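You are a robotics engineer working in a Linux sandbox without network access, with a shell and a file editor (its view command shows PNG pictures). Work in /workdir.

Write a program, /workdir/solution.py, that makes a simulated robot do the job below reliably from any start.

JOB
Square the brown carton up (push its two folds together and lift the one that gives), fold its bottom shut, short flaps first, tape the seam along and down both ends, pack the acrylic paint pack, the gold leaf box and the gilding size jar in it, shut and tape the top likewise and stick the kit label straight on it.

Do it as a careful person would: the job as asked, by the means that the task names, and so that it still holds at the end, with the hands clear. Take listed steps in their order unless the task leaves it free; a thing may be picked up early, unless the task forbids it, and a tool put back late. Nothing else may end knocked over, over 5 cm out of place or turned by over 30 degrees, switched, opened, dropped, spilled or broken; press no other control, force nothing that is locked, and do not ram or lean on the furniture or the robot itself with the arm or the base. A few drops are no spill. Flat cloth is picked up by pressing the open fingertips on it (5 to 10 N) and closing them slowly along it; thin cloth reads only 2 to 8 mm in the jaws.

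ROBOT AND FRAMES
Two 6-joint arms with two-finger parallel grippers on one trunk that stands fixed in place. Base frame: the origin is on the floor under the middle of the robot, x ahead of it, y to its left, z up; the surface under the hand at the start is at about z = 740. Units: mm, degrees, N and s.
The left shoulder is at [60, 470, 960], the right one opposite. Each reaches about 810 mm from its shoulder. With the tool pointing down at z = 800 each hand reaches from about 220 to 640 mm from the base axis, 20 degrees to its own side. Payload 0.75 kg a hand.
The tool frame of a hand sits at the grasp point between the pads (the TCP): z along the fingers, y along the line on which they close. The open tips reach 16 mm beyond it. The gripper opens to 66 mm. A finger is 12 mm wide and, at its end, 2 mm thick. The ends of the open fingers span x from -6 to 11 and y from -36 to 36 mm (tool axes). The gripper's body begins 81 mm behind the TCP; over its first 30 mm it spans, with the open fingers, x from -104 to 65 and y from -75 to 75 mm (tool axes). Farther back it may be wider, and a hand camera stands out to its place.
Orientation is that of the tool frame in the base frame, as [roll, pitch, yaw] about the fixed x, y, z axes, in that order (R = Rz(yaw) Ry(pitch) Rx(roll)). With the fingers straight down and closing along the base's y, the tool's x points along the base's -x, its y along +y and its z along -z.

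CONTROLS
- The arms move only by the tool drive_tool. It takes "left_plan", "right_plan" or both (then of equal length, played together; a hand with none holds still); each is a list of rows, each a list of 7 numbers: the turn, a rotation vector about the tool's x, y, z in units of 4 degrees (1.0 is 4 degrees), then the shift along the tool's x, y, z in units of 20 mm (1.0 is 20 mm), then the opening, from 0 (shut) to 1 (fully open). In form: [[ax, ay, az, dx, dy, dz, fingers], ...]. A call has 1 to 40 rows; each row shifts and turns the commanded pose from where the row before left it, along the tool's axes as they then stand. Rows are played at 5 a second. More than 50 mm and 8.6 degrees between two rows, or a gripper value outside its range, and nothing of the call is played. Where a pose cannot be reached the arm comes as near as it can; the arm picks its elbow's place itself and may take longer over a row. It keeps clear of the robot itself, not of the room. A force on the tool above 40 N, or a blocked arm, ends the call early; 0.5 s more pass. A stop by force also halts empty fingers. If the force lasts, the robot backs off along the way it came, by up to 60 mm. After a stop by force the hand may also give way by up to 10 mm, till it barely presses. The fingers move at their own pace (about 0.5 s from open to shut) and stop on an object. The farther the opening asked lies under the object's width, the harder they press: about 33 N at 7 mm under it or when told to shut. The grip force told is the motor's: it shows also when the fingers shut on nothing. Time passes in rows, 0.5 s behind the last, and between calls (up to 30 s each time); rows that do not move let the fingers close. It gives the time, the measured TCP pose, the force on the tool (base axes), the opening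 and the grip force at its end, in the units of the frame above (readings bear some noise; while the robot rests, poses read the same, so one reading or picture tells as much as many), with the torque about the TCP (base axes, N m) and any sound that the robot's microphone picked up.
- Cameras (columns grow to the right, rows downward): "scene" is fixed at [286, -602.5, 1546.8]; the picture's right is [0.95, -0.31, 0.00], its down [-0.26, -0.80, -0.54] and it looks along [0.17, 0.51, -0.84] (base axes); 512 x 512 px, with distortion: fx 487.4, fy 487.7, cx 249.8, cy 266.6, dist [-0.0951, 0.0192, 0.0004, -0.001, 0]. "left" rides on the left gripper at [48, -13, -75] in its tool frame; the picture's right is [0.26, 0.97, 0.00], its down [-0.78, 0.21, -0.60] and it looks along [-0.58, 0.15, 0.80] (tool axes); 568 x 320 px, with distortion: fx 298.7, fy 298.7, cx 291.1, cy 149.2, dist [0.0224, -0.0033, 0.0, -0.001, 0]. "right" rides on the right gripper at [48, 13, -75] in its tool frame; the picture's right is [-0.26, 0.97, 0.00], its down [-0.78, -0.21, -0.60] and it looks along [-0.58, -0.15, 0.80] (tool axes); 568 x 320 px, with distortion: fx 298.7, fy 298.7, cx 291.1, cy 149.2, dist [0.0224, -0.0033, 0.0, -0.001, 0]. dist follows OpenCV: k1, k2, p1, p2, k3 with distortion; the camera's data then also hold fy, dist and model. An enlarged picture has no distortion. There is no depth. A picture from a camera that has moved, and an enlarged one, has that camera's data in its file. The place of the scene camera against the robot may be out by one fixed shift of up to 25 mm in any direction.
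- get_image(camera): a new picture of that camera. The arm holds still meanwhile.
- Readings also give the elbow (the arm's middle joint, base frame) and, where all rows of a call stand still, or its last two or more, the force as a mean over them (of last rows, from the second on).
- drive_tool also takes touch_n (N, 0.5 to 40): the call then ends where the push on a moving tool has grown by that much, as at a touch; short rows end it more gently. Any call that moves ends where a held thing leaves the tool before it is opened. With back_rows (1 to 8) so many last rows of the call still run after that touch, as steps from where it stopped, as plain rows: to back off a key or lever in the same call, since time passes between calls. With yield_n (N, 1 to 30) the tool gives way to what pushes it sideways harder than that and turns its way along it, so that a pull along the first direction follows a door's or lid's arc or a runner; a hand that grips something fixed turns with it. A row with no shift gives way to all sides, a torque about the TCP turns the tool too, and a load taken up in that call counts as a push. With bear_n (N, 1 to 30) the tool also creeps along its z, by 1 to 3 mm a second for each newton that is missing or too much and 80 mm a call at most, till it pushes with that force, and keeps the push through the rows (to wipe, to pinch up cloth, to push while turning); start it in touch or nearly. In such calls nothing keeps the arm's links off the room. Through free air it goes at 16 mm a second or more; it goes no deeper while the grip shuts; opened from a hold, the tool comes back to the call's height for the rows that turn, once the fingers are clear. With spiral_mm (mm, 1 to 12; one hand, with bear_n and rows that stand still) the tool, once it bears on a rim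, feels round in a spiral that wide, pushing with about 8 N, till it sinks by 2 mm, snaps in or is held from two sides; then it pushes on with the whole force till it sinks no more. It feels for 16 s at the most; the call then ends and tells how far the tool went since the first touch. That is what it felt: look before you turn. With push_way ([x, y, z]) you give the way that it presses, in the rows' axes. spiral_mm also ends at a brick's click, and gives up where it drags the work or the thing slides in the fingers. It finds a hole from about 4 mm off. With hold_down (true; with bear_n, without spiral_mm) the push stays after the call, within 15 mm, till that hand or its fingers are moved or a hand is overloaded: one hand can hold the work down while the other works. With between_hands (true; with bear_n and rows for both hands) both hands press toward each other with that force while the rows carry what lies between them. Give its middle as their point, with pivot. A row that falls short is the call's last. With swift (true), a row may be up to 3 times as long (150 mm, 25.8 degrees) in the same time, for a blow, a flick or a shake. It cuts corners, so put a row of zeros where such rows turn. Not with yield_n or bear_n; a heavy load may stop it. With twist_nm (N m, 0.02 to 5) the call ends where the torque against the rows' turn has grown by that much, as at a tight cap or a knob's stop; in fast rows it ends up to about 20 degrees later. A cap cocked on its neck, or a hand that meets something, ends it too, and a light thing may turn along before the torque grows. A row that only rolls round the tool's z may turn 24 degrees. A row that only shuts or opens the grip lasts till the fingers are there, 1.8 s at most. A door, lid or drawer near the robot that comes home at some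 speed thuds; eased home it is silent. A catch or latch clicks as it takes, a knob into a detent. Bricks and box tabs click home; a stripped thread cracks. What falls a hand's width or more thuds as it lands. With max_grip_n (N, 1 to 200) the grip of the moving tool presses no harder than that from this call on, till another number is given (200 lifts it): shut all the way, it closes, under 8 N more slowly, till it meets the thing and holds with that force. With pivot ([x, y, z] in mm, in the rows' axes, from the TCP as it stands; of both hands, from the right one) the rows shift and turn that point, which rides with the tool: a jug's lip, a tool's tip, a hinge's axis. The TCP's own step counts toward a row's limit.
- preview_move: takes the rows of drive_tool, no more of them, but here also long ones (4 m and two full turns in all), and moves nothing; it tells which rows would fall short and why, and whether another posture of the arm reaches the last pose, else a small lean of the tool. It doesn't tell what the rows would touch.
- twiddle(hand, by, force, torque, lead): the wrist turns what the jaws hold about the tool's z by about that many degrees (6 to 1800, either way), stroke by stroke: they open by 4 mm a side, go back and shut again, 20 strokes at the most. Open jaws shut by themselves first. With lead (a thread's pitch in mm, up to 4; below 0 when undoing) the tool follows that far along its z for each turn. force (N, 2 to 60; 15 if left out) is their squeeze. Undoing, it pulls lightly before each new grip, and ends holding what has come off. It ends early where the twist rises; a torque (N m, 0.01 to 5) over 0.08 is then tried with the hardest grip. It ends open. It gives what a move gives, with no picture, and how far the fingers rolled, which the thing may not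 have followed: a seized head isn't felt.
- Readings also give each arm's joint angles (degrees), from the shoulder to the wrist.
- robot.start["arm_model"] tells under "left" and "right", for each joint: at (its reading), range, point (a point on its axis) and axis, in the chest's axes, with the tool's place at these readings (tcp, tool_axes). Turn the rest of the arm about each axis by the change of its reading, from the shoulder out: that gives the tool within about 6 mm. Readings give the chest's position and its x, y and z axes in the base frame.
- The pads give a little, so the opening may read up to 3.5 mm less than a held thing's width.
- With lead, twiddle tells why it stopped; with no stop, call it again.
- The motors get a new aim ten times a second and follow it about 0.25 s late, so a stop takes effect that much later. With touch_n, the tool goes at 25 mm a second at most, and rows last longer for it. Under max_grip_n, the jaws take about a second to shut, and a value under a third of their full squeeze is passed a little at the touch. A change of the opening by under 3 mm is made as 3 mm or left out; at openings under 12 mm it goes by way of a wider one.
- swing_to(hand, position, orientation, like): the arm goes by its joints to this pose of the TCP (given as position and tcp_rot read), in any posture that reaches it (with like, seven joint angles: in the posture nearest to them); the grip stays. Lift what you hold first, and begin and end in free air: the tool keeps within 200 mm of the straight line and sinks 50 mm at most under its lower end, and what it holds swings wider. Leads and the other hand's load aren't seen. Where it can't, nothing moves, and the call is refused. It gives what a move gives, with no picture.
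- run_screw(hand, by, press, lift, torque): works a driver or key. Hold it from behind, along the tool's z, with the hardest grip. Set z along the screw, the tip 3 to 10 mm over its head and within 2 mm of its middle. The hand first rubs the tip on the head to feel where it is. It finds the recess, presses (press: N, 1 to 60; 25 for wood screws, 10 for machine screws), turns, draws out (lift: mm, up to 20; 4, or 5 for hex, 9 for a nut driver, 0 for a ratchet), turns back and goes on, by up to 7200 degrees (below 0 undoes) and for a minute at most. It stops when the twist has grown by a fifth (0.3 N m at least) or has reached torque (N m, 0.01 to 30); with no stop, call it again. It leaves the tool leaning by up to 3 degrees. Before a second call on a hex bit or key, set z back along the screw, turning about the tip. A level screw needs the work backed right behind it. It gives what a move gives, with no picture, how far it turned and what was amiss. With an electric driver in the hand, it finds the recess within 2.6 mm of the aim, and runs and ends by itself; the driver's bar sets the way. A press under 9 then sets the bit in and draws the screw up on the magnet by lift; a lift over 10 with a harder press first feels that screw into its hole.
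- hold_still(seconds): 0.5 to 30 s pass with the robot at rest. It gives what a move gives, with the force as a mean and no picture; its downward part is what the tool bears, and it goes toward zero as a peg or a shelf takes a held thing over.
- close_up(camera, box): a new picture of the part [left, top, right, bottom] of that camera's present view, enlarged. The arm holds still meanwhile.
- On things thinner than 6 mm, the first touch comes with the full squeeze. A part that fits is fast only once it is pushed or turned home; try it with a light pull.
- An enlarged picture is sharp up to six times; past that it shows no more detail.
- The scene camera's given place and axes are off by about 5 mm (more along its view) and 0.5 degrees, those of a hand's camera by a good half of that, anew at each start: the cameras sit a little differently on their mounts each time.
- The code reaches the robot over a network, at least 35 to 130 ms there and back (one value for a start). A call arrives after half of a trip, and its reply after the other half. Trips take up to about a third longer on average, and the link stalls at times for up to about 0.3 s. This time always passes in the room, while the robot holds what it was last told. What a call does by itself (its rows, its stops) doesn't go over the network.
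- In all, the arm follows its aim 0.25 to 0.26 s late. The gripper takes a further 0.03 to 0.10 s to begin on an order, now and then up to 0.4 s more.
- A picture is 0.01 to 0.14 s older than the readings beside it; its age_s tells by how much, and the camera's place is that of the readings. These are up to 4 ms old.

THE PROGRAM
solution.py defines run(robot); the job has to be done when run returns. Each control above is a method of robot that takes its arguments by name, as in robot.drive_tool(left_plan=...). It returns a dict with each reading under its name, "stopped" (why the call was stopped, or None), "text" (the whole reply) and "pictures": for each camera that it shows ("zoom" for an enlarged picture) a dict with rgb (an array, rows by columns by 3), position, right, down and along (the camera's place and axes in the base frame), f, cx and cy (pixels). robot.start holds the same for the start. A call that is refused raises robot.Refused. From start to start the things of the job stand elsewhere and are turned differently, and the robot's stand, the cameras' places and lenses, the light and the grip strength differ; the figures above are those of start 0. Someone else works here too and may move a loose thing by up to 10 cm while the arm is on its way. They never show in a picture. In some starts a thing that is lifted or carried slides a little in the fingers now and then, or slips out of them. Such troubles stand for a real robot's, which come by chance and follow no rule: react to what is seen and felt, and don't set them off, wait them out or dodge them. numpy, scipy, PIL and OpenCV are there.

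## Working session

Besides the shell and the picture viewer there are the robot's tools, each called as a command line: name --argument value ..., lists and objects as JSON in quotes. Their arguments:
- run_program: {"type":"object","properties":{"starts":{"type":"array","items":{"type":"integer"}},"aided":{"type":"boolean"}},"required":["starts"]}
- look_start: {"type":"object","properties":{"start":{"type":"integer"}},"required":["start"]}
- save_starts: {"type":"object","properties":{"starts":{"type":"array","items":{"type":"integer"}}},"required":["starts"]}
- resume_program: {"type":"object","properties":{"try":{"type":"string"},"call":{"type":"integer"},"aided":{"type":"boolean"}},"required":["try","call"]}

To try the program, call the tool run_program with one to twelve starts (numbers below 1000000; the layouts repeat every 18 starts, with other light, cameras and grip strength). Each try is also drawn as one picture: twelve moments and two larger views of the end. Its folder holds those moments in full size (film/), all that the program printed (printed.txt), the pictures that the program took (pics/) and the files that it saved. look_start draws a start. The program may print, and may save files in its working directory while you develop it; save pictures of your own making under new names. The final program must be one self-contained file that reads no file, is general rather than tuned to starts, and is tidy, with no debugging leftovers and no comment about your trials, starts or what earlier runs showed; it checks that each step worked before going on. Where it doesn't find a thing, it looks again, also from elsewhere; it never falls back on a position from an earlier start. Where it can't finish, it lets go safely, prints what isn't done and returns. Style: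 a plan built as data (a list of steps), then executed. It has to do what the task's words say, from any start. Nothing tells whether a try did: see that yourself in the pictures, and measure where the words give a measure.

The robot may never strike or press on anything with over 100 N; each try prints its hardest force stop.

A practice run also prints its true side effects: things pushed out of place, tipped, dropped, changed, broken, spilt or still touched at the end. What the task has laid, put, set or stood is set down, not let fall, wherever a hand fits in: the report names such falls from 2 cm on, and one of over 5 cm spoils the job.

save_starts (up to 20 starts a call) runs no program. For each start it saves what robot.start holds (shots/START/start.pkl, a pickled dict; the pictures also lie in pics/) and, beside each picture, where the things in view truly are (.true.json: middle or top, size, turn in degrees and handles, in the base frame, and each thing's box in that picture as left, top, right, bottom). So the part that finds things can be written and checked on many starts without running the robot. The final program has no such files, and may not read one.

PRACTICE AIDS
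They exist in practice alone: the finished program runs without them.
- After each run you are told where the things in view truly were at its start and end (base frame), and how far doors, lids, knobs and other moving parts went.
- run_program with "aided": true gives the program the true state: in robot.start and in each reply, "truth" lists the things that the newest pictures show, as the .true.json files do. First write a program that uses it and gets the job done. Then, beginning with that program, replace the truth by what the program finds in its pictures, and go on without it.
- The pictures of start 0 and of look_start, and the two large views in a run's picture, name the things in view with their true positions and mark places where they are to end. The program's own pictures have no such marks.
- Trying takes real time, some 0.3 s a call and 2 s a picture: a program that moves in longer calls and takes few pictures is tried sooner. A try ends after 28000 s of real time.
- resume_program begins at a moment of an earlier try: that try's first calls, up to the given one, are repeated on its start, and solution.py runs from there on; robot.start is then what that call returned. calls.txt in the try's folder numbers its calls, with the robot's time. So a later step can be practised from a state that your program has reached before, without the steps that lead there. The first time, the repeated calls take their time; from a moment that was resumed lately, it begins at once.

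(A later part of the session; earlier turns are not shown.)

```bash
cd /workdir; cat src/s3_world.py
```

```text
# ---------------------------------------------------------------------------- the things

TABLE = 740.0
LENGTH, WIDTH, CARD, FLAP = 210.0, 150.0, 3.5, 76.0
LONG_HINGE, SHORT_HINGE = 50.5, 47.0            # from the carton's middle
LONG_FLAP, SHORT_FLAP = 204.0, 142.0
FAR, LEFT, NEAR, RIGHT = range(4)               # the walls of a carton that stands
FLAT, AJAR = 2.0, 7.0                           # angles between the walls of the carton
SPRUNG = 45.0                                   # to which a folded long flap springs back

ROBOT_BOXES = [box_between((-260, -640, 700), (195, 640, 835))] + [
    box_between((-20, y - 80, 835), (140, y + 80, 990)) for y in (-470, 470)]
# Till the table has been looked over: anything low in front, anything tall at the back.
UNSEEN = [box_between((200, -800, 0), (900, 600, 860)), box_between((620, -800, 0), (900, 600, 1100))]

# The label sticks out of the feeder toward its -x.
LABEL_LENGTH, LABEL_WIDTH, LABEL_EDGE, FEEDER_HEIGHT = 114.0, 76.0, -83.0, 75.0
LABEL = Box(shift(), vec(LABEL_LENGTH / 2, LABEL_WIDTH / 2, .2), "white")
FEEDER = [LABEL.moved(shift(LABEL_EDGE + LABEL_LENGTH / 2, 0, FEEDER_HEIGHT)),
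          box_between((-59, -60, 0), (59, 60, FEEDER_HEIGHT - .5))]

LEAFLET = [box_between((0, -210, 0), (2, 210, 297), "white").moved(rot_y(27.5)),
           box_between((10, -210, 0), (193, 210, 5))]

# The tape gun's frame: x from the handle to the roller, z along the roll's axle.
GUN_HEIGHT, GUN_WEIGHT = 29.0, 4.0
ROLL, ROLLER, BLADE = vec(36.5, 10, 0), vec(141, -50, 1), vec(129.5, -23.5, 1)
ROLLER_RADIUS = 12.5
GUN = [drum(ROLL, 36, 52, "red"), drum(ROLL, 52, 49, "orange"),
       box_between((-151, -27.5, -16), (-25, -8, 16), "red"), box_between((80, -63, -29), (154, -15, 29))]
GUN_BALLS = np.array(
    [(*(ROLL + 28 * vec(cos(a), sin(a), 0)), 31) for a in range(0, 360, 45)]
    + [(x, -18, 0, 20) for x in range(-138, -20, 28)]
    + [(x, y, z, 14) for x, y in ((141, -50), (122, -32), (100, -35)) for z in (-15, 15)], float)


@dataclass
class Thing:
    """A rigid thing. It has no pose till it is found, nor while it is held or packed."""
    name: str
    shape: list
    grain: float = 9.0          # steps in which to search for it
    turns: float = 180.0        # how far from its usual heading it can look different
    height: float = 0.0         # of its frame over the table
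    pose: np.ndarray = None

    @property
    def spread(self):
        return vec(15, 15, 10 if self.turns else 0)

    def boxes(self):
        return [] if self.pose is None else [box.moved(self.pose) for box in self.shape]

    def at(self, pose):
        return replace(self, pose=pose)

    def varied(self, values):
        return self.at(shift(*values[:2]) @ self.pose @ rot_z(values[2]))

    def rivals(self):
        """Other shapes that the thing may have where it is."""
        return []

    def postures(self):
        """The ways in which it may rest on the table."""
        return [self if self.pose is not None else self.at(shift(z=TABLE + self.height))]


@dataclass
class Item(Thing):
    """A thing to pack; its frame is at the middle of its foot, x along its length."""
    across: float = 0.0         # how far from the carton's seam it goes, toward the near wall
    slot: np.ndarray = None     # its pose in the carton, once it is packed

    @classmethod
    def sized(cls, name, size, colour, across, is_round=False):
        box = Box(shift(z=size[2] / 2), vec(*size) / 2, colour, is_round)
        return cls(name, [box], turns=0 if is_round else 90, across=across)

    @property
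    def size(self):
        return 2 * self.shape[0].half

    @property
    def slots(self):
        """Its poses in the left and the right half of the carton."""
        return [shift(along, self.across, CARD / 2 - SHORT_HINGE) @ rot_z(90) for along in (41, -41)]

    def settle_in(self, carton, pose):
        """Count the item as packed, in the slot that is nearest to that pose."""
        spot = origin(invert(carton.pose) @ pose)
        self.pose, self.slot = None, min(self.slots, key=lambda slot: np.linalg.norm(origin(slot) - spot))

    def box(self, pose=None):
        return self.shape[0].moved(self.pose if pose is None else pose)


@dataclass
class Carton:
    """The pose is at the carton's middle, x along the long walls and z along the folds.

    flaps[0] are the flaps at the +z end and flaps[1] the others, each angle counted inward from
    its wall's plane. Of a carton that stands, z points up and x to the left; of one that lies,
    y points up.
    """
    pose: np.ndarray
    shear: float = 90.0
    flaps: np.ndarray = field(default_factory=lambda: np.zeros((2, 4)))
    name, grain, turns = "carton", 14.0, 45.0

    @classmethod
    def lying(cls, base, shear):
        """On a long wall whose middle is at `base` on the table, +z toward the base's -x."""
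        across = vec(cos(shear), sin(shear), 0) * WIDTH / 2
        return cls(base @ shift(z=CARD) @ rot_z(-90) @ rot_x(90) @ shift(*across), shear)

    @property
    def base(self):
        return self.pose @ invert(Carton.lying(np.eye(4), self.shear).pose)

    @property
    def stands(self):
        return abs(self.pose[2, 2]) > .7

    @property
    def stands_on_bottom(self):
        return self.stands and self.flaps[1].min() > 60

    def is_under(self, point):
        return (np.abs(place(invert(self.pose), point)[:2]) < (LENGTH / 2, WIDTH / 2)).all()

    @property
    def spread(self):
        """How far a look may correct the place, the heading, the shear and each flap."""
        if self.shear < AJAR:
            return np.r_[15, 15, 8, np.zeros(9)]
        loose = (self.flaps < 60) * (vec(12, 1.5) if self.stands else vec(4, 4))[:, None]
        return np.r_[15, 15, 8, 4, loose.ravel()]

    def at(self, pose):
        return replace(self, pose=pose)

    def varied(self, values):
        shear = self.shear + values[3]
        if self.stands:
            pose = shift(*values[:2]) @ self.pose @ rot_z(values[2])
        else:
            pose = Carton.lying(shift(*values[:2]) @ self.base @ rot_z(values[2]), shear).pose
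        return Carton(pose, shear, self.flaps + values[4:].reshape(2, 4))

    def rivals(self):
        if not self.stands:
            return [Carton.lying(self.base, shear) for shear in (FLAT, *range(12, 125, 13))
                    if abs(shear - self.shear) > 6 and self.flaps.max() < 45]
        free = [[NEAR], [FAR], [NEAR, FAR]] + [[LEFT], [RIGHT]] * bool(self.flaps[0, [NEAR, FAR]].max() < 30)
        return [self.with_flaps(walls, angle) for walls in free for angle in (-30, 5, SPRUNG, 90)
                if np.abs(angle - self.flaps[0, walls]).min() > 20]

    def postures(self):
        """As it is believed to be, sheared otherwise, or as it was before its last quarter turn."""
        unturned = self.tipped(-90).moved_to(*origin(self.pose)[:2], heading(self.pose)).upright()
        return [self] + ([] if self.stands else self.rivals()[:8:2]) + [unturned] * bool(self.shear > 60)

    def moved_to(self, x, y, toward):
        """The carton on the table at that place, its left end pointing toward that azimuth."""
        height = WIDTH / 2 + CARD
        if self.stands:
            height = LONG_HINGE + (CARD / 2 if self.upright().flaps[1].min() > 45 else FLAP)
        turned = rot_z(wrap(toward - heading(self.pose), 180))[:3, :3] @ self.pose[:3, :3]
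        pose = shift(x, y, TABLE + height)
        pose[:3, :3] = turned
        return self.at(pose)

    def tipped(self, angle=90):
        """Turned so that what is uppermost goes away from the robot."""
        return self.at(self.pose @ rot_x(angle * np.sign(self.pose[1, 0])))

    def with_flaps(self, walls, angle):
        flaps = self.flaps.copy()
        flaps[0, list(walls)] = angle
        return replace(self, flaps=flaps)

    def sprung(self):
        return self.with_flaps((NEAR, FAR), np.minimum(self.flaps[0, [NEAR, FAR]], SPRUNG))

    def upright(self):
        """The same carton; if it stands, described with z upward and x to the left."""
        carton = self
        if not carton.stands:
            return carton
        if carton.pose[2, 2] < 0:
            carton = Carton(carton.pose @ rot_x(180), 180 - carton.shear,
                            carton.flaps[::-1, [NEAR, LEFT, FAR, RIGHT]])
        if abs(wrap(heading(carton.pose) - 105)) > 90:
            carton = Carton(carton.pose @ rot_z(180), carton.shear, np.roll(carton.flaps, 2, 1))
        return carton

    def boxes(self):
        """For each wall: the wall, its flap at +z and its flap at -z."""
        along, across = X * LENGTH / 2, vec(cos(self.shear), sin(self.shear), 0) * WIDTH / 2
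        sides = ((-across, 0), (along, self.shear), (across, 180), (-along, self.shear + 180))
        panels = []
        for wall, (middle, direction) in enumerate(sides):
            width, hinge, flap = ((WIDTH, SHORT_HINGE, SHORT_FLAP) if wall % 2
                                  else (LENGTH, LONG_HINGE, LONG_FLAP))
            plane = self.pose @ shift(*middle) @ rot_z(direction) @ shift(y=-CARD / 2)
            panels.append(Box(plane, vec(width / 2, CARD / 2, hinge), "card"))
            for end, angle in zip((1, -1), self.flaps[:, wall]):
                pose = plane @ shift(z=end * hinge) @ rot_x(-end * angle) @ shift(z=end * FLAP / 2)
                panels.append(Box(pose, vec(flap, CARD, FLAP) / 2, "card"))
        return panels


class Room:
    """What the arms must keep off. Outside of routes, fingers and loads may reach the table.

    Loose boxes can be moved out of the way, so coming near them only leaves less to spare.
    """

    def __init__(self, boxes, loose=()):
        self.boxes, self.loose = ROBOT_BOXES + boxes, loose

    def loose_gaps(self, balls):
        return np.maximum(gaps(balls, self.loose), IN_THE_WAY) - 5

    def gaps(self, balls, strict=False):
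        low = balls[..., FIRST_FOREARM_BALL:None if strict else FIRST_FINGER_BALL, :]
        balls = balls[..., FIRST_FOREARM_BALL:, :]
        return np.min([gaps(balls, self.boxes), self.loose_gaps(balls),
                       (low[..., 2] - low[..., 3]).min(-1) - TABLE], 0)


class Scene:
    """Where the things are believed to be."""

    def __init__(self):
        self.carton = None
        self.items = [Item.sized("acrylic paint pack", (110, 52, 28), "green", 0),
                      Item.sized("gold leaf box", (85, 50, 32), "glossy", 28),
                      Item.sized("gilding size jar", (48, 48, 41), "pale", -45, is_round=True)]
        self.gun = Thing("tape gun", GUN, turns=80, height=GUN_HEIGHT)
        self.feeder = Thing("label feeder", FEEDER, turns=60)
        self.leaflet = Thing("leaflet", LEAFLET, grain=20, turns=20)
        self.unseen = UNSEEN
        self.near_edge, self.left_edge = 200.0, 500.0       # of the table

    @property
    def table(self):
        """As much of its top as is surely there."""
        return box_between((self.near_edge, self.left_edge - 1300, TABLE - 20),
                           (self.near_edge + 700, self.left_edge - 10, TABLE), "table")

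    def things(self):
        return [thing for thing in (self.carton, self.gun, self.feeder, self.leaflet, *self.items)
                if thing is not None and thing.pose is not None]

    def loose_items(self):
        return [item for item in self.items if item.pose is not None]

    def packed_boxes(self, carton):
        return [item.box(carton.pose @ item.slot) for item in self.items if item.slot is not None]

    def boxes(self, *but):
        left_out = [thing.name for thing in but]
        return [box for thing in self.things() if thing.name not in left_out for box in thing.boxes()]

    def room(self, *but):
        return Room(self.unseen + self.boxes(*but))
```

```bash
cd /workdir; sed -n 620,1190p src/s5_steps.py
```

```text
            return Key(pose, 0, -end * force * flap[:3, 0], rows=rows)

        return {"near": [key(first, 60, out=25 - first, up=40), key(first, 60, out=22)],
                "fold": [key(*point, rows=3) for point in ((first, 60), (first / 2, 60), *way)],
                "leave": [key(angle, radius, out=3, rows=2) for angle, radius, _ in way[:3:-1]]
                + [key(45, 60, out=70)]}

    room = work_room(job.scene)
    return Move(tuple(best_track(arm, (legs(arm.side, dip) for dip in (40, 50, 58)), room)
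                      for arm in job.rig.arms))


def fold_short_flaps(job):
    carton = job.scene.carton
    move = job.reach(carton, lambda: short_flap_move(job, carton), "fold the short flaps")
    job.play("fold", *move.tracks)
    job.scene.carton = carton.with_flaps((LEFT, RIGHT), SHORT_REST)
    job.rig.wait(20)
    job.play("leave", *move.tracks)


def top_of(carton):
    return carton.pose @ shift(z=LONG_HINGE)


# How steeply a hand takes a flap, and which way up. A steep hand on the near flap would bar the far one.
FLAP_STYLES = list(itertools.product((28, 45, 60), (180, 0)))
NEAR_STYLES = list(itertools.product((28, 20, 33), (0, 180)))


def flap_grip(pose, side, angle, pitch, roll):
    """The hand on a long flap's side edge: on the near flap from the left (side 1) or on the far
    one from the right (side -1)."""
    return (pose @ shift(0, side * WIDTH / 2, LONG_HINGE) @ rot_x(side * angle)
            @ shift(side * 84, side * CARD / 2, 52) @ aim(90 + 90 * side, pitch, roll))


def long_flap_legs(carton, side, last, pitch, roll, from_above):
    first = carton.flaps[0, NEAR if side > 0 else FAR]

    def key(angle, grip, out=0, up=0, **how):
        return Key(shift(z=up) @ flap_grip(carton.pose, side, angle, pitch, roll) @ back(out), grip, **how)

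    return {"near": [key(first, .5, *((0, off - 5) if from_above else (off, 0))) for off in (55, 40)],
            "in": [key(first, .5, pace=10)],
            "shut": [key(first, 0), key(first, 0, rows=5)],
            "fold": [key(angle, 0) for angle in np.linspace(first, last, 18)[1:]],
            "leave": [key(last, .22, rows=3), key(last, .22, 55)]}


def closing_move(job, carton):
    """Tracks to hold the short flaps, fold the near and the far flap and cover both."""
    top, room = top_of(carton), work_room(job.scene)

    def holding(up, press=0, dip=90, **how):
        return Key(top @ shift(0, -25, up) @ aim(-90, dip), 1, -press * Z, **how)

    def covering(across, up, press=0, grip=1, rows=4):
        """Pressing draws the fingertips back, which would tip the carton."""
        return Key(top @ shift(62 - press / 3.5, across, up) @ aim(168, 48), grip, -press * Z, rows=rows)

    above = holding(100, dip=72)
    hold = {"near": [above, holding(35)], "press": [holding(-9, 2, pace=8)],
            "leave": [holding(35, pace=15), above]}
    cover = {"near": [covering(10, 100), covering(10, 75, rows=1)],
             "catch": [covering(10, 52), covering(10, 38, 1), covering(8, 27, 2, .94)],
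             "press": [covering(6, 12, 5, .84), covering(3, 6, 14, .76), covering(0, 9, 32, .76, 5)]}
    near, far = (first_fair(Track(arm, long_flap_legs(carton, arm.side, last, *style, from_above), room)
                            for style in styles for from_above in (False, True))
                 for arm, last, styles in ((job.left, 76, NEAR_STYLES), (job.right, 66, FLAP_STYLES)))
    return Move((Track(job.right, hold, room), near, far, Track(job.left, cover, room)))


def check_pinch(*arms):
    require(all(1 < arm.width < 6 for arm in arms), "the jaws have missed a flap")


def fold_long_flaps(job):
    """The left hand stays on the flaps, which would spring open without it."""
    scene = job.scene

    def fold(track, wall, angle):
        job.play("in", track)
        job.play("shut", track, max_grip_n=HARDEST)
        check_pinch(track.arm)
        job.play("fold", track)
        scene.carton = scene.carton.with_flaps([wall], angle)

    def plan():
        """Long flaps that lean in already keep the short ones down."""
        tracks = closing_move(job, scene.carton).tracks
        return Move(tracks[1:] if scene.carton.flaps[0, [NEAR, FAR]].max() > 25 else tracks)

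    def anew(index):
        """Folding shifts the carton, so each further track is planned after a glance."""
        job.eyes.update(scene.carton)
        track = feasible(closing_move(job, scene.carton).tracks[index], "fold the long flaps", AT_A_PINCH)
        job.approach(track)
        return track

    *holds, near, _, _ = job.reach(scene.carton, plan, "fold the long flaps").tracks
    job.holds_flaps = True
    for hold in holds:
        job.play("press", hold)
    fold(near, NEAR, 76)
    scene.carton = scene.carton.with_flaps((LEFT, RIGHT), 88)
    for hold in holds:
        job.play("leave", hold)
    far = anew(2)
    fold(far, FAR, 66)
    job.play("leave", near)
    scene.carton = scene.carton.with_flaps([NEAR], SPRUNG)
    cover = anew(3)
    job.play("catch", cover)
    job.play("leave", far)
    job.play("press", cover)
    scene.carton = scene.carton.with_flaps(range(4), 90)


def cover_flaps(job):
    """Set the left hand on flaps that are shut."""
    cover = feasible(closing_move(job, job.scene.carton).tracks[-1], "hold the flaps down")
    job.approach(cover)
    job.play("catch", cover)
    job.play("press", cover)


SPREAD, SPREAD_REST = -70.0, -32.0


def spread_move(job, carton, walls):
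    """The hands push two opposite flaps outward from within, one against the other."""
    angles = np.linspace(0, SPREAD, 8)

    def legs(side, wall, dip, roll):
        def key(angle, force=0, off=0, up=0, **how):
            flap = carton.with_flaps([wall], angle).boxes()[3 * wall + 1].pose
            pose = carton.pose @ aim(90 + 90 * side, dip, roll)
            pose[:3, 3] = place(flap, (0, CARD / 2 + 6 + off, 15)) + up * Z
            return Key(pose, 0, -force * flap[:3, 1], **how)

        clear = 14 + FLAP * sin(max(0, carton.flaps[0, wall]))
        return {"near": [key(0, off=clear, up=70), key(0, off=clear)],
                "spread": [key(angle, min(7, -angle / 7), rows=3) for angle in angles],
                "leave": [key(angle, off=3, rows=2) for angle in angles[:2:-1]]
                + [key(angles[3], off=12, up=70)]}

    room = work_room(job.scene)
    styles = ((62, 0), (62, 180)) if NEAR in walls else ((78, 90), (78, -90))
    return Move(tuple(best_track(arm, (legs(arm.side, wall, *style) for style in styles), room)
                      for arm, wall in zip(job.rig.arms, walls)),
                tuple(carton.with_flaps(walls, angle) for angle in angles[::2])).heeding(room)


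def spread_flaps(job, walls):
    carton = job.scene.carton
    move = job.reach(carton, lambda: spread_move(job, carton, walls), "spread the flaps")
    job.play("spread", *move.tracks)
    job.scene.carton = carton.with_flaps(walls, SPREAD_REST)
    job.rig.wait(5)
    job.play("leave", *move.tracks)


# ---------------------------------------------------------------------------- taping

# Angles between fingers and handle: for taping, and once the gun has sagged against the palm.
GUN_DIPS, SAGGED_DIP = (45.0, 50.0, 55.0), 33.0
TAB = 36.0      # how far down each end the roller goes


def gun_grip(dip):
    """The hand in the gun's frame. The pads' middle is on the handle's axis, or else the gun
    would swivel whenever it yields in the jaws."""
    return shift(-40, -18, 0) @ aim(0, dip, 180) @ shift(z=PADS)


def gun_grasp(arm, dip):
    sagged, gun = invert(gun_grip(SAGGED_DIP)), invert(gun_grip(dip))
    load = Load(np.vstack([place_balls(each, GUN_BALLS) for each in (sagged, gun)]),
                GUN_WEIGHT, place(gun, (5, -10, 0)), place(gun, ROLLER))
    return Grasp(arm, gun_grip(dip), 21.8, .55, HARDEST, load)


def stroke_legs(carton, dip, bite):
    """The gun's nose is laid against the near wall, which undoes any sag. The roller then goes up
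    the right end, along the seam and down the left end, and the gun tips forward to cut the tape.

    The gun yields in the jaws, so the roller is aimed `bite` deep into the ends; at the left end,
    the yielding takes it lower and nearer than it is aimed.
    """
    top, corner = top_of(carton) @ shift(z=CARD / 2), LENGTH / 2 + CARD
    side, grip, sag = corner + ROLLER_RADIUS, gun_grip(dip), 3.2 * (dip - SAGGED_DIP)

    def key(along, up, slant, push=0, press=0, across=0, aside=0, **how):
        gun = top @ shift(along, across, up) @ rot_y(-slant) @ rot_x(-90) @ shift(*-ROLLER)
        return Key(gun @ grip, 0, top[:3, :3] @ (push, -aside, -press), **how)

    def seating(off, up=-20, along=-80, **how):
        return key(along, up, -85, across=WIDTH / 2 + CARD + GUN_HEIGHT + ROLLER[2] + off, **how)

    def left_end(slant, push=5, away=-bite):
        blade = (rot_y(-slant) @ rot_x(-90))[0, :3] @ (BLADE - ROLLER)
        up = np.interp(slant, (-155, -120), (18, 10)) - TAB
        return key(corner + max(ROLLER_RADIUS, -blade) + away, up, slant, -push, across=-6, pace=3)

    rising = bite + 5 - side
    return {
        "near": [seating(sag + 20, 30), seating(sag + 12)],
        "seat": [seating(0, aside=1, pace=6), seating(0, aside=1, rows=3)],
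        "round": [seating(20), seating(20, along=-side - 35), key(-side - 35, -30, -85, across=40),
                  key(-side - 20, -TAB, -85)],
        "start": [key(-side, -TAB, -85, pace=6), key(rising, -TAB, -85, 8, rows=6),
                  key(rising, -6, -90, 8, pace=4)]
        + [key(along - corner, up, -90, push, press, rows=2) for along, up, push, press in (
            (0, 8, 3, 0), (1, 18, 2, 0), (3, 28, 1, 0), (16, 26, 0, 0), (25, 15, 0, 8))],
        "roll": [key(-50, ROLLER_RADIUS, -89, 1, 8, pace=6), key(0, ROLLER_RADIUS, -94, 0, 8, pace=8)],
        "finish": [key(30, ROLLER_RADIUS, -95, 2, 8, pace=8)]
        + [key(*point, pace=4) for point in (
            (corner - 4, ROLLER_RADIUS, -130, 2, 5), (corner + 8, 11, -136, 2, 4), (side + 6, 2, -142, 1, 2),
            (side + 4, -6, -146, 0, 2), (side - bite, -10, -155, -5, 2, -6))]
        + [left_end(slant) for slant in range(-155, -117, 3)],
        "leave": [left_end(-118, 0, 40)._replace(pace=8), key(side + 45, 20, -115)]}


def stroke_move(job, carton):
    scene = job.scene

    def option(dip):
        grasp = gun_grasp(job.right, dip)
        load = replace(grasp.load, balls=place_balls(invert(grasp.pose), GUN_BALLS))
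        return Move((Track(job.right, stroke_legs(carton, dip, 7 + 3 * (job.retries % 2)),
                           scene.room(scene.carton, scene.gun, *scene.items), load=load),), grasp=grasp), dip

    return best_of(map(option, GUN_DIPS), lambda pair: min(2 * pair[0].spare, AMPLE))


def steadying_track(job, carton):
    """The left hand holds the carton down, off to the side where the gun will pass."""
    def legs(toward, dip):
        def key(up, press=0, **how):
            return Key(top_of(carton) @ shift(60, -58, up) @ aim(toward, dip), 0, -press * Z, **how)

        return {"near": [key(40), key(30)], "press": [key(9), key(9, 26, rows=5)],
                "leave": [key(9, rows=3), key(40)]}

    return first_fair(Track(job.left, legs(*style), work_room(job.scene))
                      for style in ((122, 37), (130, 37), (138, 39), (140, 46)))


def sealing_move(job, carton):
    """All that it still takes to shut and tape the carton where it stands, to rate the place."""
    *folding, cover = closing_move(job, carton).tracks
    tracks, shut = (cover,), carton
    if carton.flaps[0].min() < 70:
        tracks += (*folding, *short_flap_move(job, carton).tracks)
        shut = carton.at(shift(5, 15) @ carton.pose @ rot_z(-5))
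    if Move(tracks).spare > 0:
        tracks += (steadying_track(job, shut), *stroke_move(job, shut)[0].tracks)
    return Move(tracks, (carton,)).heeding(work_room(job.scene))


def tape_shows(job, arm):
    """Whether tape shows along the arm's half of the seam and down its end of the carton."""
    top, end = top_of(job.scene.carton), arm.side * (LENGTH / 2 + CARD)
    stations = [(end, -12), (end, -30)] + [(arm.side * along, CARD / 2) for along in (10, 50, 90)]
    points = place(top, [(x, y + dy, z) for x, z in stations for y in (0, -52, 52)
                         for dy in (-5, 0, 5)]).reshape(-1, 3, 3, 3)
    found = np.zeros(len(stations), bool)
    for picture in job.eyes.inspect(arm, place(top, (end, 0, -15)), top[:3, :3] @ (arm.side, 0, .7)):
        warmth = picture.warmth(points).mean(-1)
        found |= warmth[:, 0] > np.fmax(warmth[:, 1], warmth[:, 2]) + .12
        if found.all():
            return True
    return False


def take_gun(job, most):
    """Pick up the gun with at most that angle between fingers and handle."""
    gun = job.scene.gun

    def option(dip):
        grasp = gun_grasp(job.right, dip)
        handle = shift(*origin(grasp.pose))
        askew = (gun.pose @ handle @ rot_z(turn) @ invert(handle) for turn in (0, 6, -6, 12, -12))
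        return Move((pick_track(grasp, askew, job.scene.room(gun), 100),), grasp=grasp)

    move = job.reach(gun, lambda: best_of(map(option, (most, 44, 41))), "take the tape gun", hands=1)
    job.pick_up(gun, move.grasp, move.tracks[0])


def tape_seam(job):
    scene, arm = job.scene, job.right
    if job.left.is_free:
        cover_flaps(job)
        job.eyes.update(scene.carton)
    move, dip = stroke_move(job, scene.carton)
    stroke, grip = feasible(move, "tape the seam").tracks[0], move.grasp.pose
    planned_for = scene.carton.pose

    def corrected(end):
        """The stroke, moved by as much as the gun has slid in the jaws and that end of the carton has
        shifted. A small slide is hard to measure and counts for less."""
        job.check_hold()
        job.eyes.update(scene.carton)
        roller = place(job.eyes.in_hand(scene.gun, arm, grip).thing.pose, ROLLER)
        slide = roller - place(arm.pose @ invert(grip), ROLLER)
        require(np.linalg.norm(slide) < 40, "the tape gun sits askew in the jaws")
        spot, trust = end * LENGTH / 2 * X, np.clip(np.linalg.norm(slide) / 20, .5, 1)
        return stroke.shifted(place(scene.carton.pose, spot) - place(planned_for, spot) - trust * slide)

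    take_gun(job, dip)
    job.approach(stroke)
    job.check_hold()
    job.play("seat", stroke)
    job.play("round", stroke)
    job.rig.settle(arm)
    start = corrected(-1)
    job.play("start", start)
    job.play("roll", start)
    if np.linalg.norm(arm.miss) > 20:
        job.rig.play(start["roll"].reversed())
        raise Trouble("the tape gun has caught on a flap")
    job.holds_flaps = False
    job.draw_back(job.left)
    steady = feasible(steadying_track(job, scene.carton), "hold the carton", AT_A_PINCH)
    job.approach(steady)
    job.play("press", steady)
    finish = corrected(1)
    job.play("finish", finish)
    job.play("leave", finish)
    job.put_back()
    job.play("leave", steady)


def return_gun(job):
    """A gun that has slipped out of the hand is taken back to its place."""
    if job.scene.gun.name in job.homes:
        take_gun(job, GUN_DIPS[-1])
        job.put_back()


def tow_to_sealing(job):
    """While spread flaps bar the carton's ends, it is drawn along by its long flaps."""
    carton, mover = job.scene.carton, lift_move
    if carton.flaps[0, [LEFT, RIGHT]].min() < -12:
        carton, mover = carton.with_flaps((NEAR, FAR), -8), tow_move
    relocate(job, mover, [carton.moved_to(*p) for p in sealing_places(job.scene)], sealing_move,
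             "shut and tape the carton")


# ---------------------------------------------------------------------------- the items

ITEM_GRIP, ITEM_BITE = 10.0, 14.0       # squeeze, and how far the fingertips reach down the sides
SNUG = 6.0      # how much nearer to other things than a hand an item may come


def item_grasps(arm, item, turns=(0,), tilts=(0, 14, -14, 26, -26)):
    """Ways to hold the item with the jaws across its width."""
    points = item.box(np.eye(4)).dots(28)
    room_along = (item.size[0] - item.size[1]) / 3
    for tilt, turn, along in itertools.product(tilts, turns, sorted({0, room_along, -room_along}, key=abs)):
        grip = shift(along, 0, item.size[2] - ITEM_BITE) @ aim(turn, 90 - tilt)
        held = place(invert(grip), points)
        yield Grasp(arm, grip, item.size[1] - 1, 1.0, ITEM_GRIP, Load(as_balls(held, -SNUG), 1.0, held.mean(0)))


def item_pick(item, grasp, room):
    """The best way to the item. A round one may be taken from any side; any one may be taken a
    little askew, as it rocks into line with the jaws."""
    turns, held = (0, 180) if item.turns else range(0, 360, 30), shift(*origin(grasp.pose))
    poses = (item.pose @ rot_z(turn) @ held @ rot_x(lean) @ invert(held) for lean in (0, 8, -8) for turn in turns)
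    return pick_track(grasp, poses, room)


def move_item(job, item, plan, what):
    """Pick the item up and set it down, as the two tracks of the plan have it; returns its pose."""
    move = job.reach(item, plan, what, hands=1)
    job.pick_up(item, move.grasp, move.tracks[0])
    return job.set_down(move.tracks[1])


def free_poses(scene, item, moves):
    """Poses on the left of the table in which the item is easy to take and out of the moves' way."""
    obstacles = scene.room(item).boxes
    for y, x, turn in itertools.product(np.arange(scene.left_edge - 38, 100, -25),
                                        np.arange(scene.near_edge + 40, 580, 25), (0, 180, 90, 270)):
        pose = shift(x, y, TABLE) @ rot_z(turn)
        foot = as_balls(item.box(pose).dots(20))
        if (foot[:, 0].min() > scene.near_edge + 12 and foot[:, 1].max() < scene.left_edge - 10
                and gaps(foot, obstacles) > 30 and not any(move.touches(item.at(pose)) for move in moves)):
            yield pose


def aside_move(job, item, moves):
    def option(grasp):
        move = Move((item_pick(item, grasp, job.scene.room(item)),), grasp=grasp)
        if move.spare <= 0:
            return move
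        put = best_of(put_track(grasp, pose, job.scene.room(item)) for pose in free_poses(job.scene, item, moves))
        return move._replace(tracks=move.tracks + (put,)) if put else move._replace(limit=0)

    return best_of(map(option, item_grasps(job.left, item, tilts=(0, 14, -14, 26, -26, 40, -40))), patience=3)


def set_aside(job, items, moves):
    """Move one of the items to a free spot."""
    item = best_of(items, lambda each: aside_move(job, each, moves).spare)
    pose = move_item(job, item, lambda: aside_move(job, item, moves), f"set the {item.name} aside")
    item.pose = shift(*pose[:2, 3], TABLE) @ rot_z(heading(pose))
    job.eyes.find(item)


def slot_puts(job, carton, item, slots):
    """Grasps, and tracks that set the item down in one of the slots, leaning away from the end wall."""
    packed = job.scene.packed_boxes(carton)
    above_floor = [panel for i, panel in enumerate(carton.boxes()) if i % 3 < 2]
    room = Room(job.scene.boxes(carton, item) + above_floor + packed)
    slots = [slot for slot in slots if gaps(as_balls(item.box(carton.pose @ slot).dots(20)), packed) > 0]
    for lean, grasp, slot in itertools.product((9, 14), item_grasps(job.left, item, (0, 180)), slots):
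        edge = math.copysign(item.size[1] / 2, slot[0, 3])
        leaning = slot @ shift(y=edge) @ rot_x(-math.copysign(lean, edge)) @ shift(y=-edge)
        yield grasp, put_track(grasp, carton.pose @ leaning, room, clear=140)


def stowing_move(job, carton, item):
    """The best way to take the item and set it into the carton."""
    room = Room(job.scene.boxes(carton, item) + carton.boxes())

    def option(grasp, put):
        return Move((item_pick(item, grasp, room), put) if put.spare > 0 else (put,), grasp=grasp)

    return best_of(itertools.starmap(option, slot_puts(job, carton, item, item.slots)))


def packing_move(job, carton):
    """All that it takes to spread the flaps and reach every slot, to rate the place."""
    moves = [spread_move(job, carton, walls) for walls in ((NEAR, FAR), (LEFT, RIGHT))]
    spread = carton.with_flaps(range(4), SPREAD_REST)
    move = Move(sum((m.tracks for m in moves), ()), (carton.with_flaps(range(4), SPREAD),),
                min(m.limit for m in moves), cramps=lambda item: stowing_move(job, spread, item).spare < 1)
    for item in job.scene.loose_items():
        if move.spare > 0:
            put = best_of((track for _, track in slot_puts(job, spread, item, item.slots[-1:])), patience=0)
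            move = move._replace(limit=min(move.limit, AMPLE if put.spare > 2 else put.spare - 1))
    return move


def pack_item(job, index):
    item, carton = job.scene.items[index], job.scene.carton
    if item.pose is None:
        job.eyes.discover([item])
        item.slot = None
    job.eyes.rest(job.right, origin(carton.pose))
    if stowing_move(job, carton, item).spare <= 0:
        set_aside(job, [item], [])
    item.settle_in(carton, move_item(job, item, lambda: stowing_move(job, carton, item), f"pack the {item.name}"))


def item_shows(job, item):
    """Whether the item's top, and not the carton's floor, shows in its slot."""
    top = job.scene.carton.pose @ item.slot @ shift(z=item.size[2])
    shares = np.linspace(-.25, .25, 13)
    points = place(top, [(x, y, 0) for x in shares * item.size[0] for y in shares * item.size[1]])
    return any((picture.shares("card", points[None]) < .5).mean() > .08
               for picture in job.eyes.inspect(job.left, origin(top), Z))


# ---------------------------------------------------------------------------- the label

LABEL_BITE, LABEL_ACROSS = 14.0, 31.0


def peeling_legs(feeder, pinch):
    def key(ahead, up, grip=0, dip=22, **how):
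        return Key(feeder @ shift(LABEL_EDGE + LABEL_BITE + ahead, 0, FEEDER_HEIGHT + up)
                   @ rot_y(dip) @ pinch, grip, **how)

    return {"near": [key(-60, 60, .45), key(-35, 8, .45)], "in": [key(0, 3, .45, pace=8)],
            "shut": [key(0, 5), key(0, 5, rows=5)],
            "peel": [key(6, 16, dip=34, pace=4), key(18, 40, dip=45, pace=4),
                     key(36, 78, dip=45, pace=4), key(36, 130, dip=45, pace=8)]}


def laying_legs(spot, pinch):
    """The label's far end touches first; the hand then comes down in an arc about that end."""
    free = LABEL_LENGTH - LABEL_BITE - 2

    def key(angle, grip=0, out=0, up=0, **how):
        tip = shift(LABEL_LENGTH / 2 - free * cos(angle) - out, 0, free * sin(angle) + up)
        return Key(spot @ tip @ rot_y(28) @ pinch, grip, **how)

    return {"near": [key(41, up=50), key(41, up=18)],
            "lay": [key(41, pace=3)] + [key(angle, rows=2) for angle in range(35, 4, -5)],
            "leave": [key(5, .2, up=6, rows=4), key(5, .2, 22, 6, pace=3), key(5, .2, 60, 40)]}


def dabbing_legs(spot, dip):
    def dab(along):
        def key(up, press=0, **how):
            return Key(spot @ shift(along, 0, up) @ aim(180, dip), .6, -press * Z, **how)

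        return [key(25), key(5, pace=8), key(5, 12, rows=4), key(5, rows=2), key(25), key(60)]

    first = dab(42)
    return {"near": [first[5], first[0]], "press": first[1:3],
            "dab": first[3:5] + [key for along in (14, -14, -42) for key in dab(along)[:5]]
            + dab(-42)[5:]}


def label_spot(carton):
    return top_of(carton) @ shift(0, LABEL_ACROSS, CARD / 2) @ rot_z(180)


def label_move(job, carton):
    scene, spot = job.scene, label_spot(carton)
    room, by_feeder = work_room(scene), Room(scene.boxes(carton, scene.feeder) + carton.boxes())
    sheet = np.array([(x, y, 0) for x in (0, 50, 100) for y in (-38, 38)], float)
    dab = best_track(job.right, (dabbing_legs(spot, dip) for dip in (58, 50, 68)), room)

    def option(pinch):
        return Move((Track(job.left, peeling_legs(scene.feeder.pose, pinch), by_feeder),
                     Track(job.left, laying_legs(spot, pinch), room,
                           load=Load(as_balls(place(invert(pinch), sheet), 10))), dab), (carton,))

    return best_of(option(aim(skew, 0, roll)) for skew in (0, -15, 15, -30, -38, -45, -52, -60) for roll in (90, -90))


def make_room_for_label(job):
    scene = job.scene
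    job.eyes.find(scene.feeder)
    if label_move(job, scene.carton).spare < 4:
        places = itertools.product((-170, -200, -130, -230), (0, -30, 30), (126, 115))
        relocate(job, lift_move, [scene.carton.moved_to(max(370, scene.near_edge + 100) + x, y, toward)
                                  for y, x, toward in places], label_move, "get at the label")


def label_skew(job):
    """By how many degrees the label on the carton is turned; None if there is none."""
    label = Thing("kit label", [LABEL], pose=label_spot(job.scene.carton))
    for picture in job.eyes.inspect(job.left, origin(label.pose), Z):
        result = fit([picture], lambda values: label.varied(values).boxes(), label.spread,
                     (30, 20, 12, 7, 4, 3), BACKDROP)
        if result.sure:
            return result.values[2]


def stick_label(job):
    require(not job.retries or label_skew(job) is None, "the label is on, but askew")
    peel, lay, dab = job.reach(
        job.scene.feeder, lambda: label_move(job, job.scene.carton), "stick the label on", hands=1).tracks
    job.play("in", peel)
    job.play("shut", peel, max_grip_n=HARDEST)
    job.play("peel", peel)
    job.left.load = lay.load
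    job.approach(lay)
    job.play("lay", lay)
    job.left.load = Load()
    job.approach(dab)
    job.play("press", dab)
    job.play("leave", lay)
    job.play("dab", dab)


def clear_hands(job):
    for arm in job.rig.arms:
        job.eyes.rest(arm, origin(job.scene.carton.pose))
```

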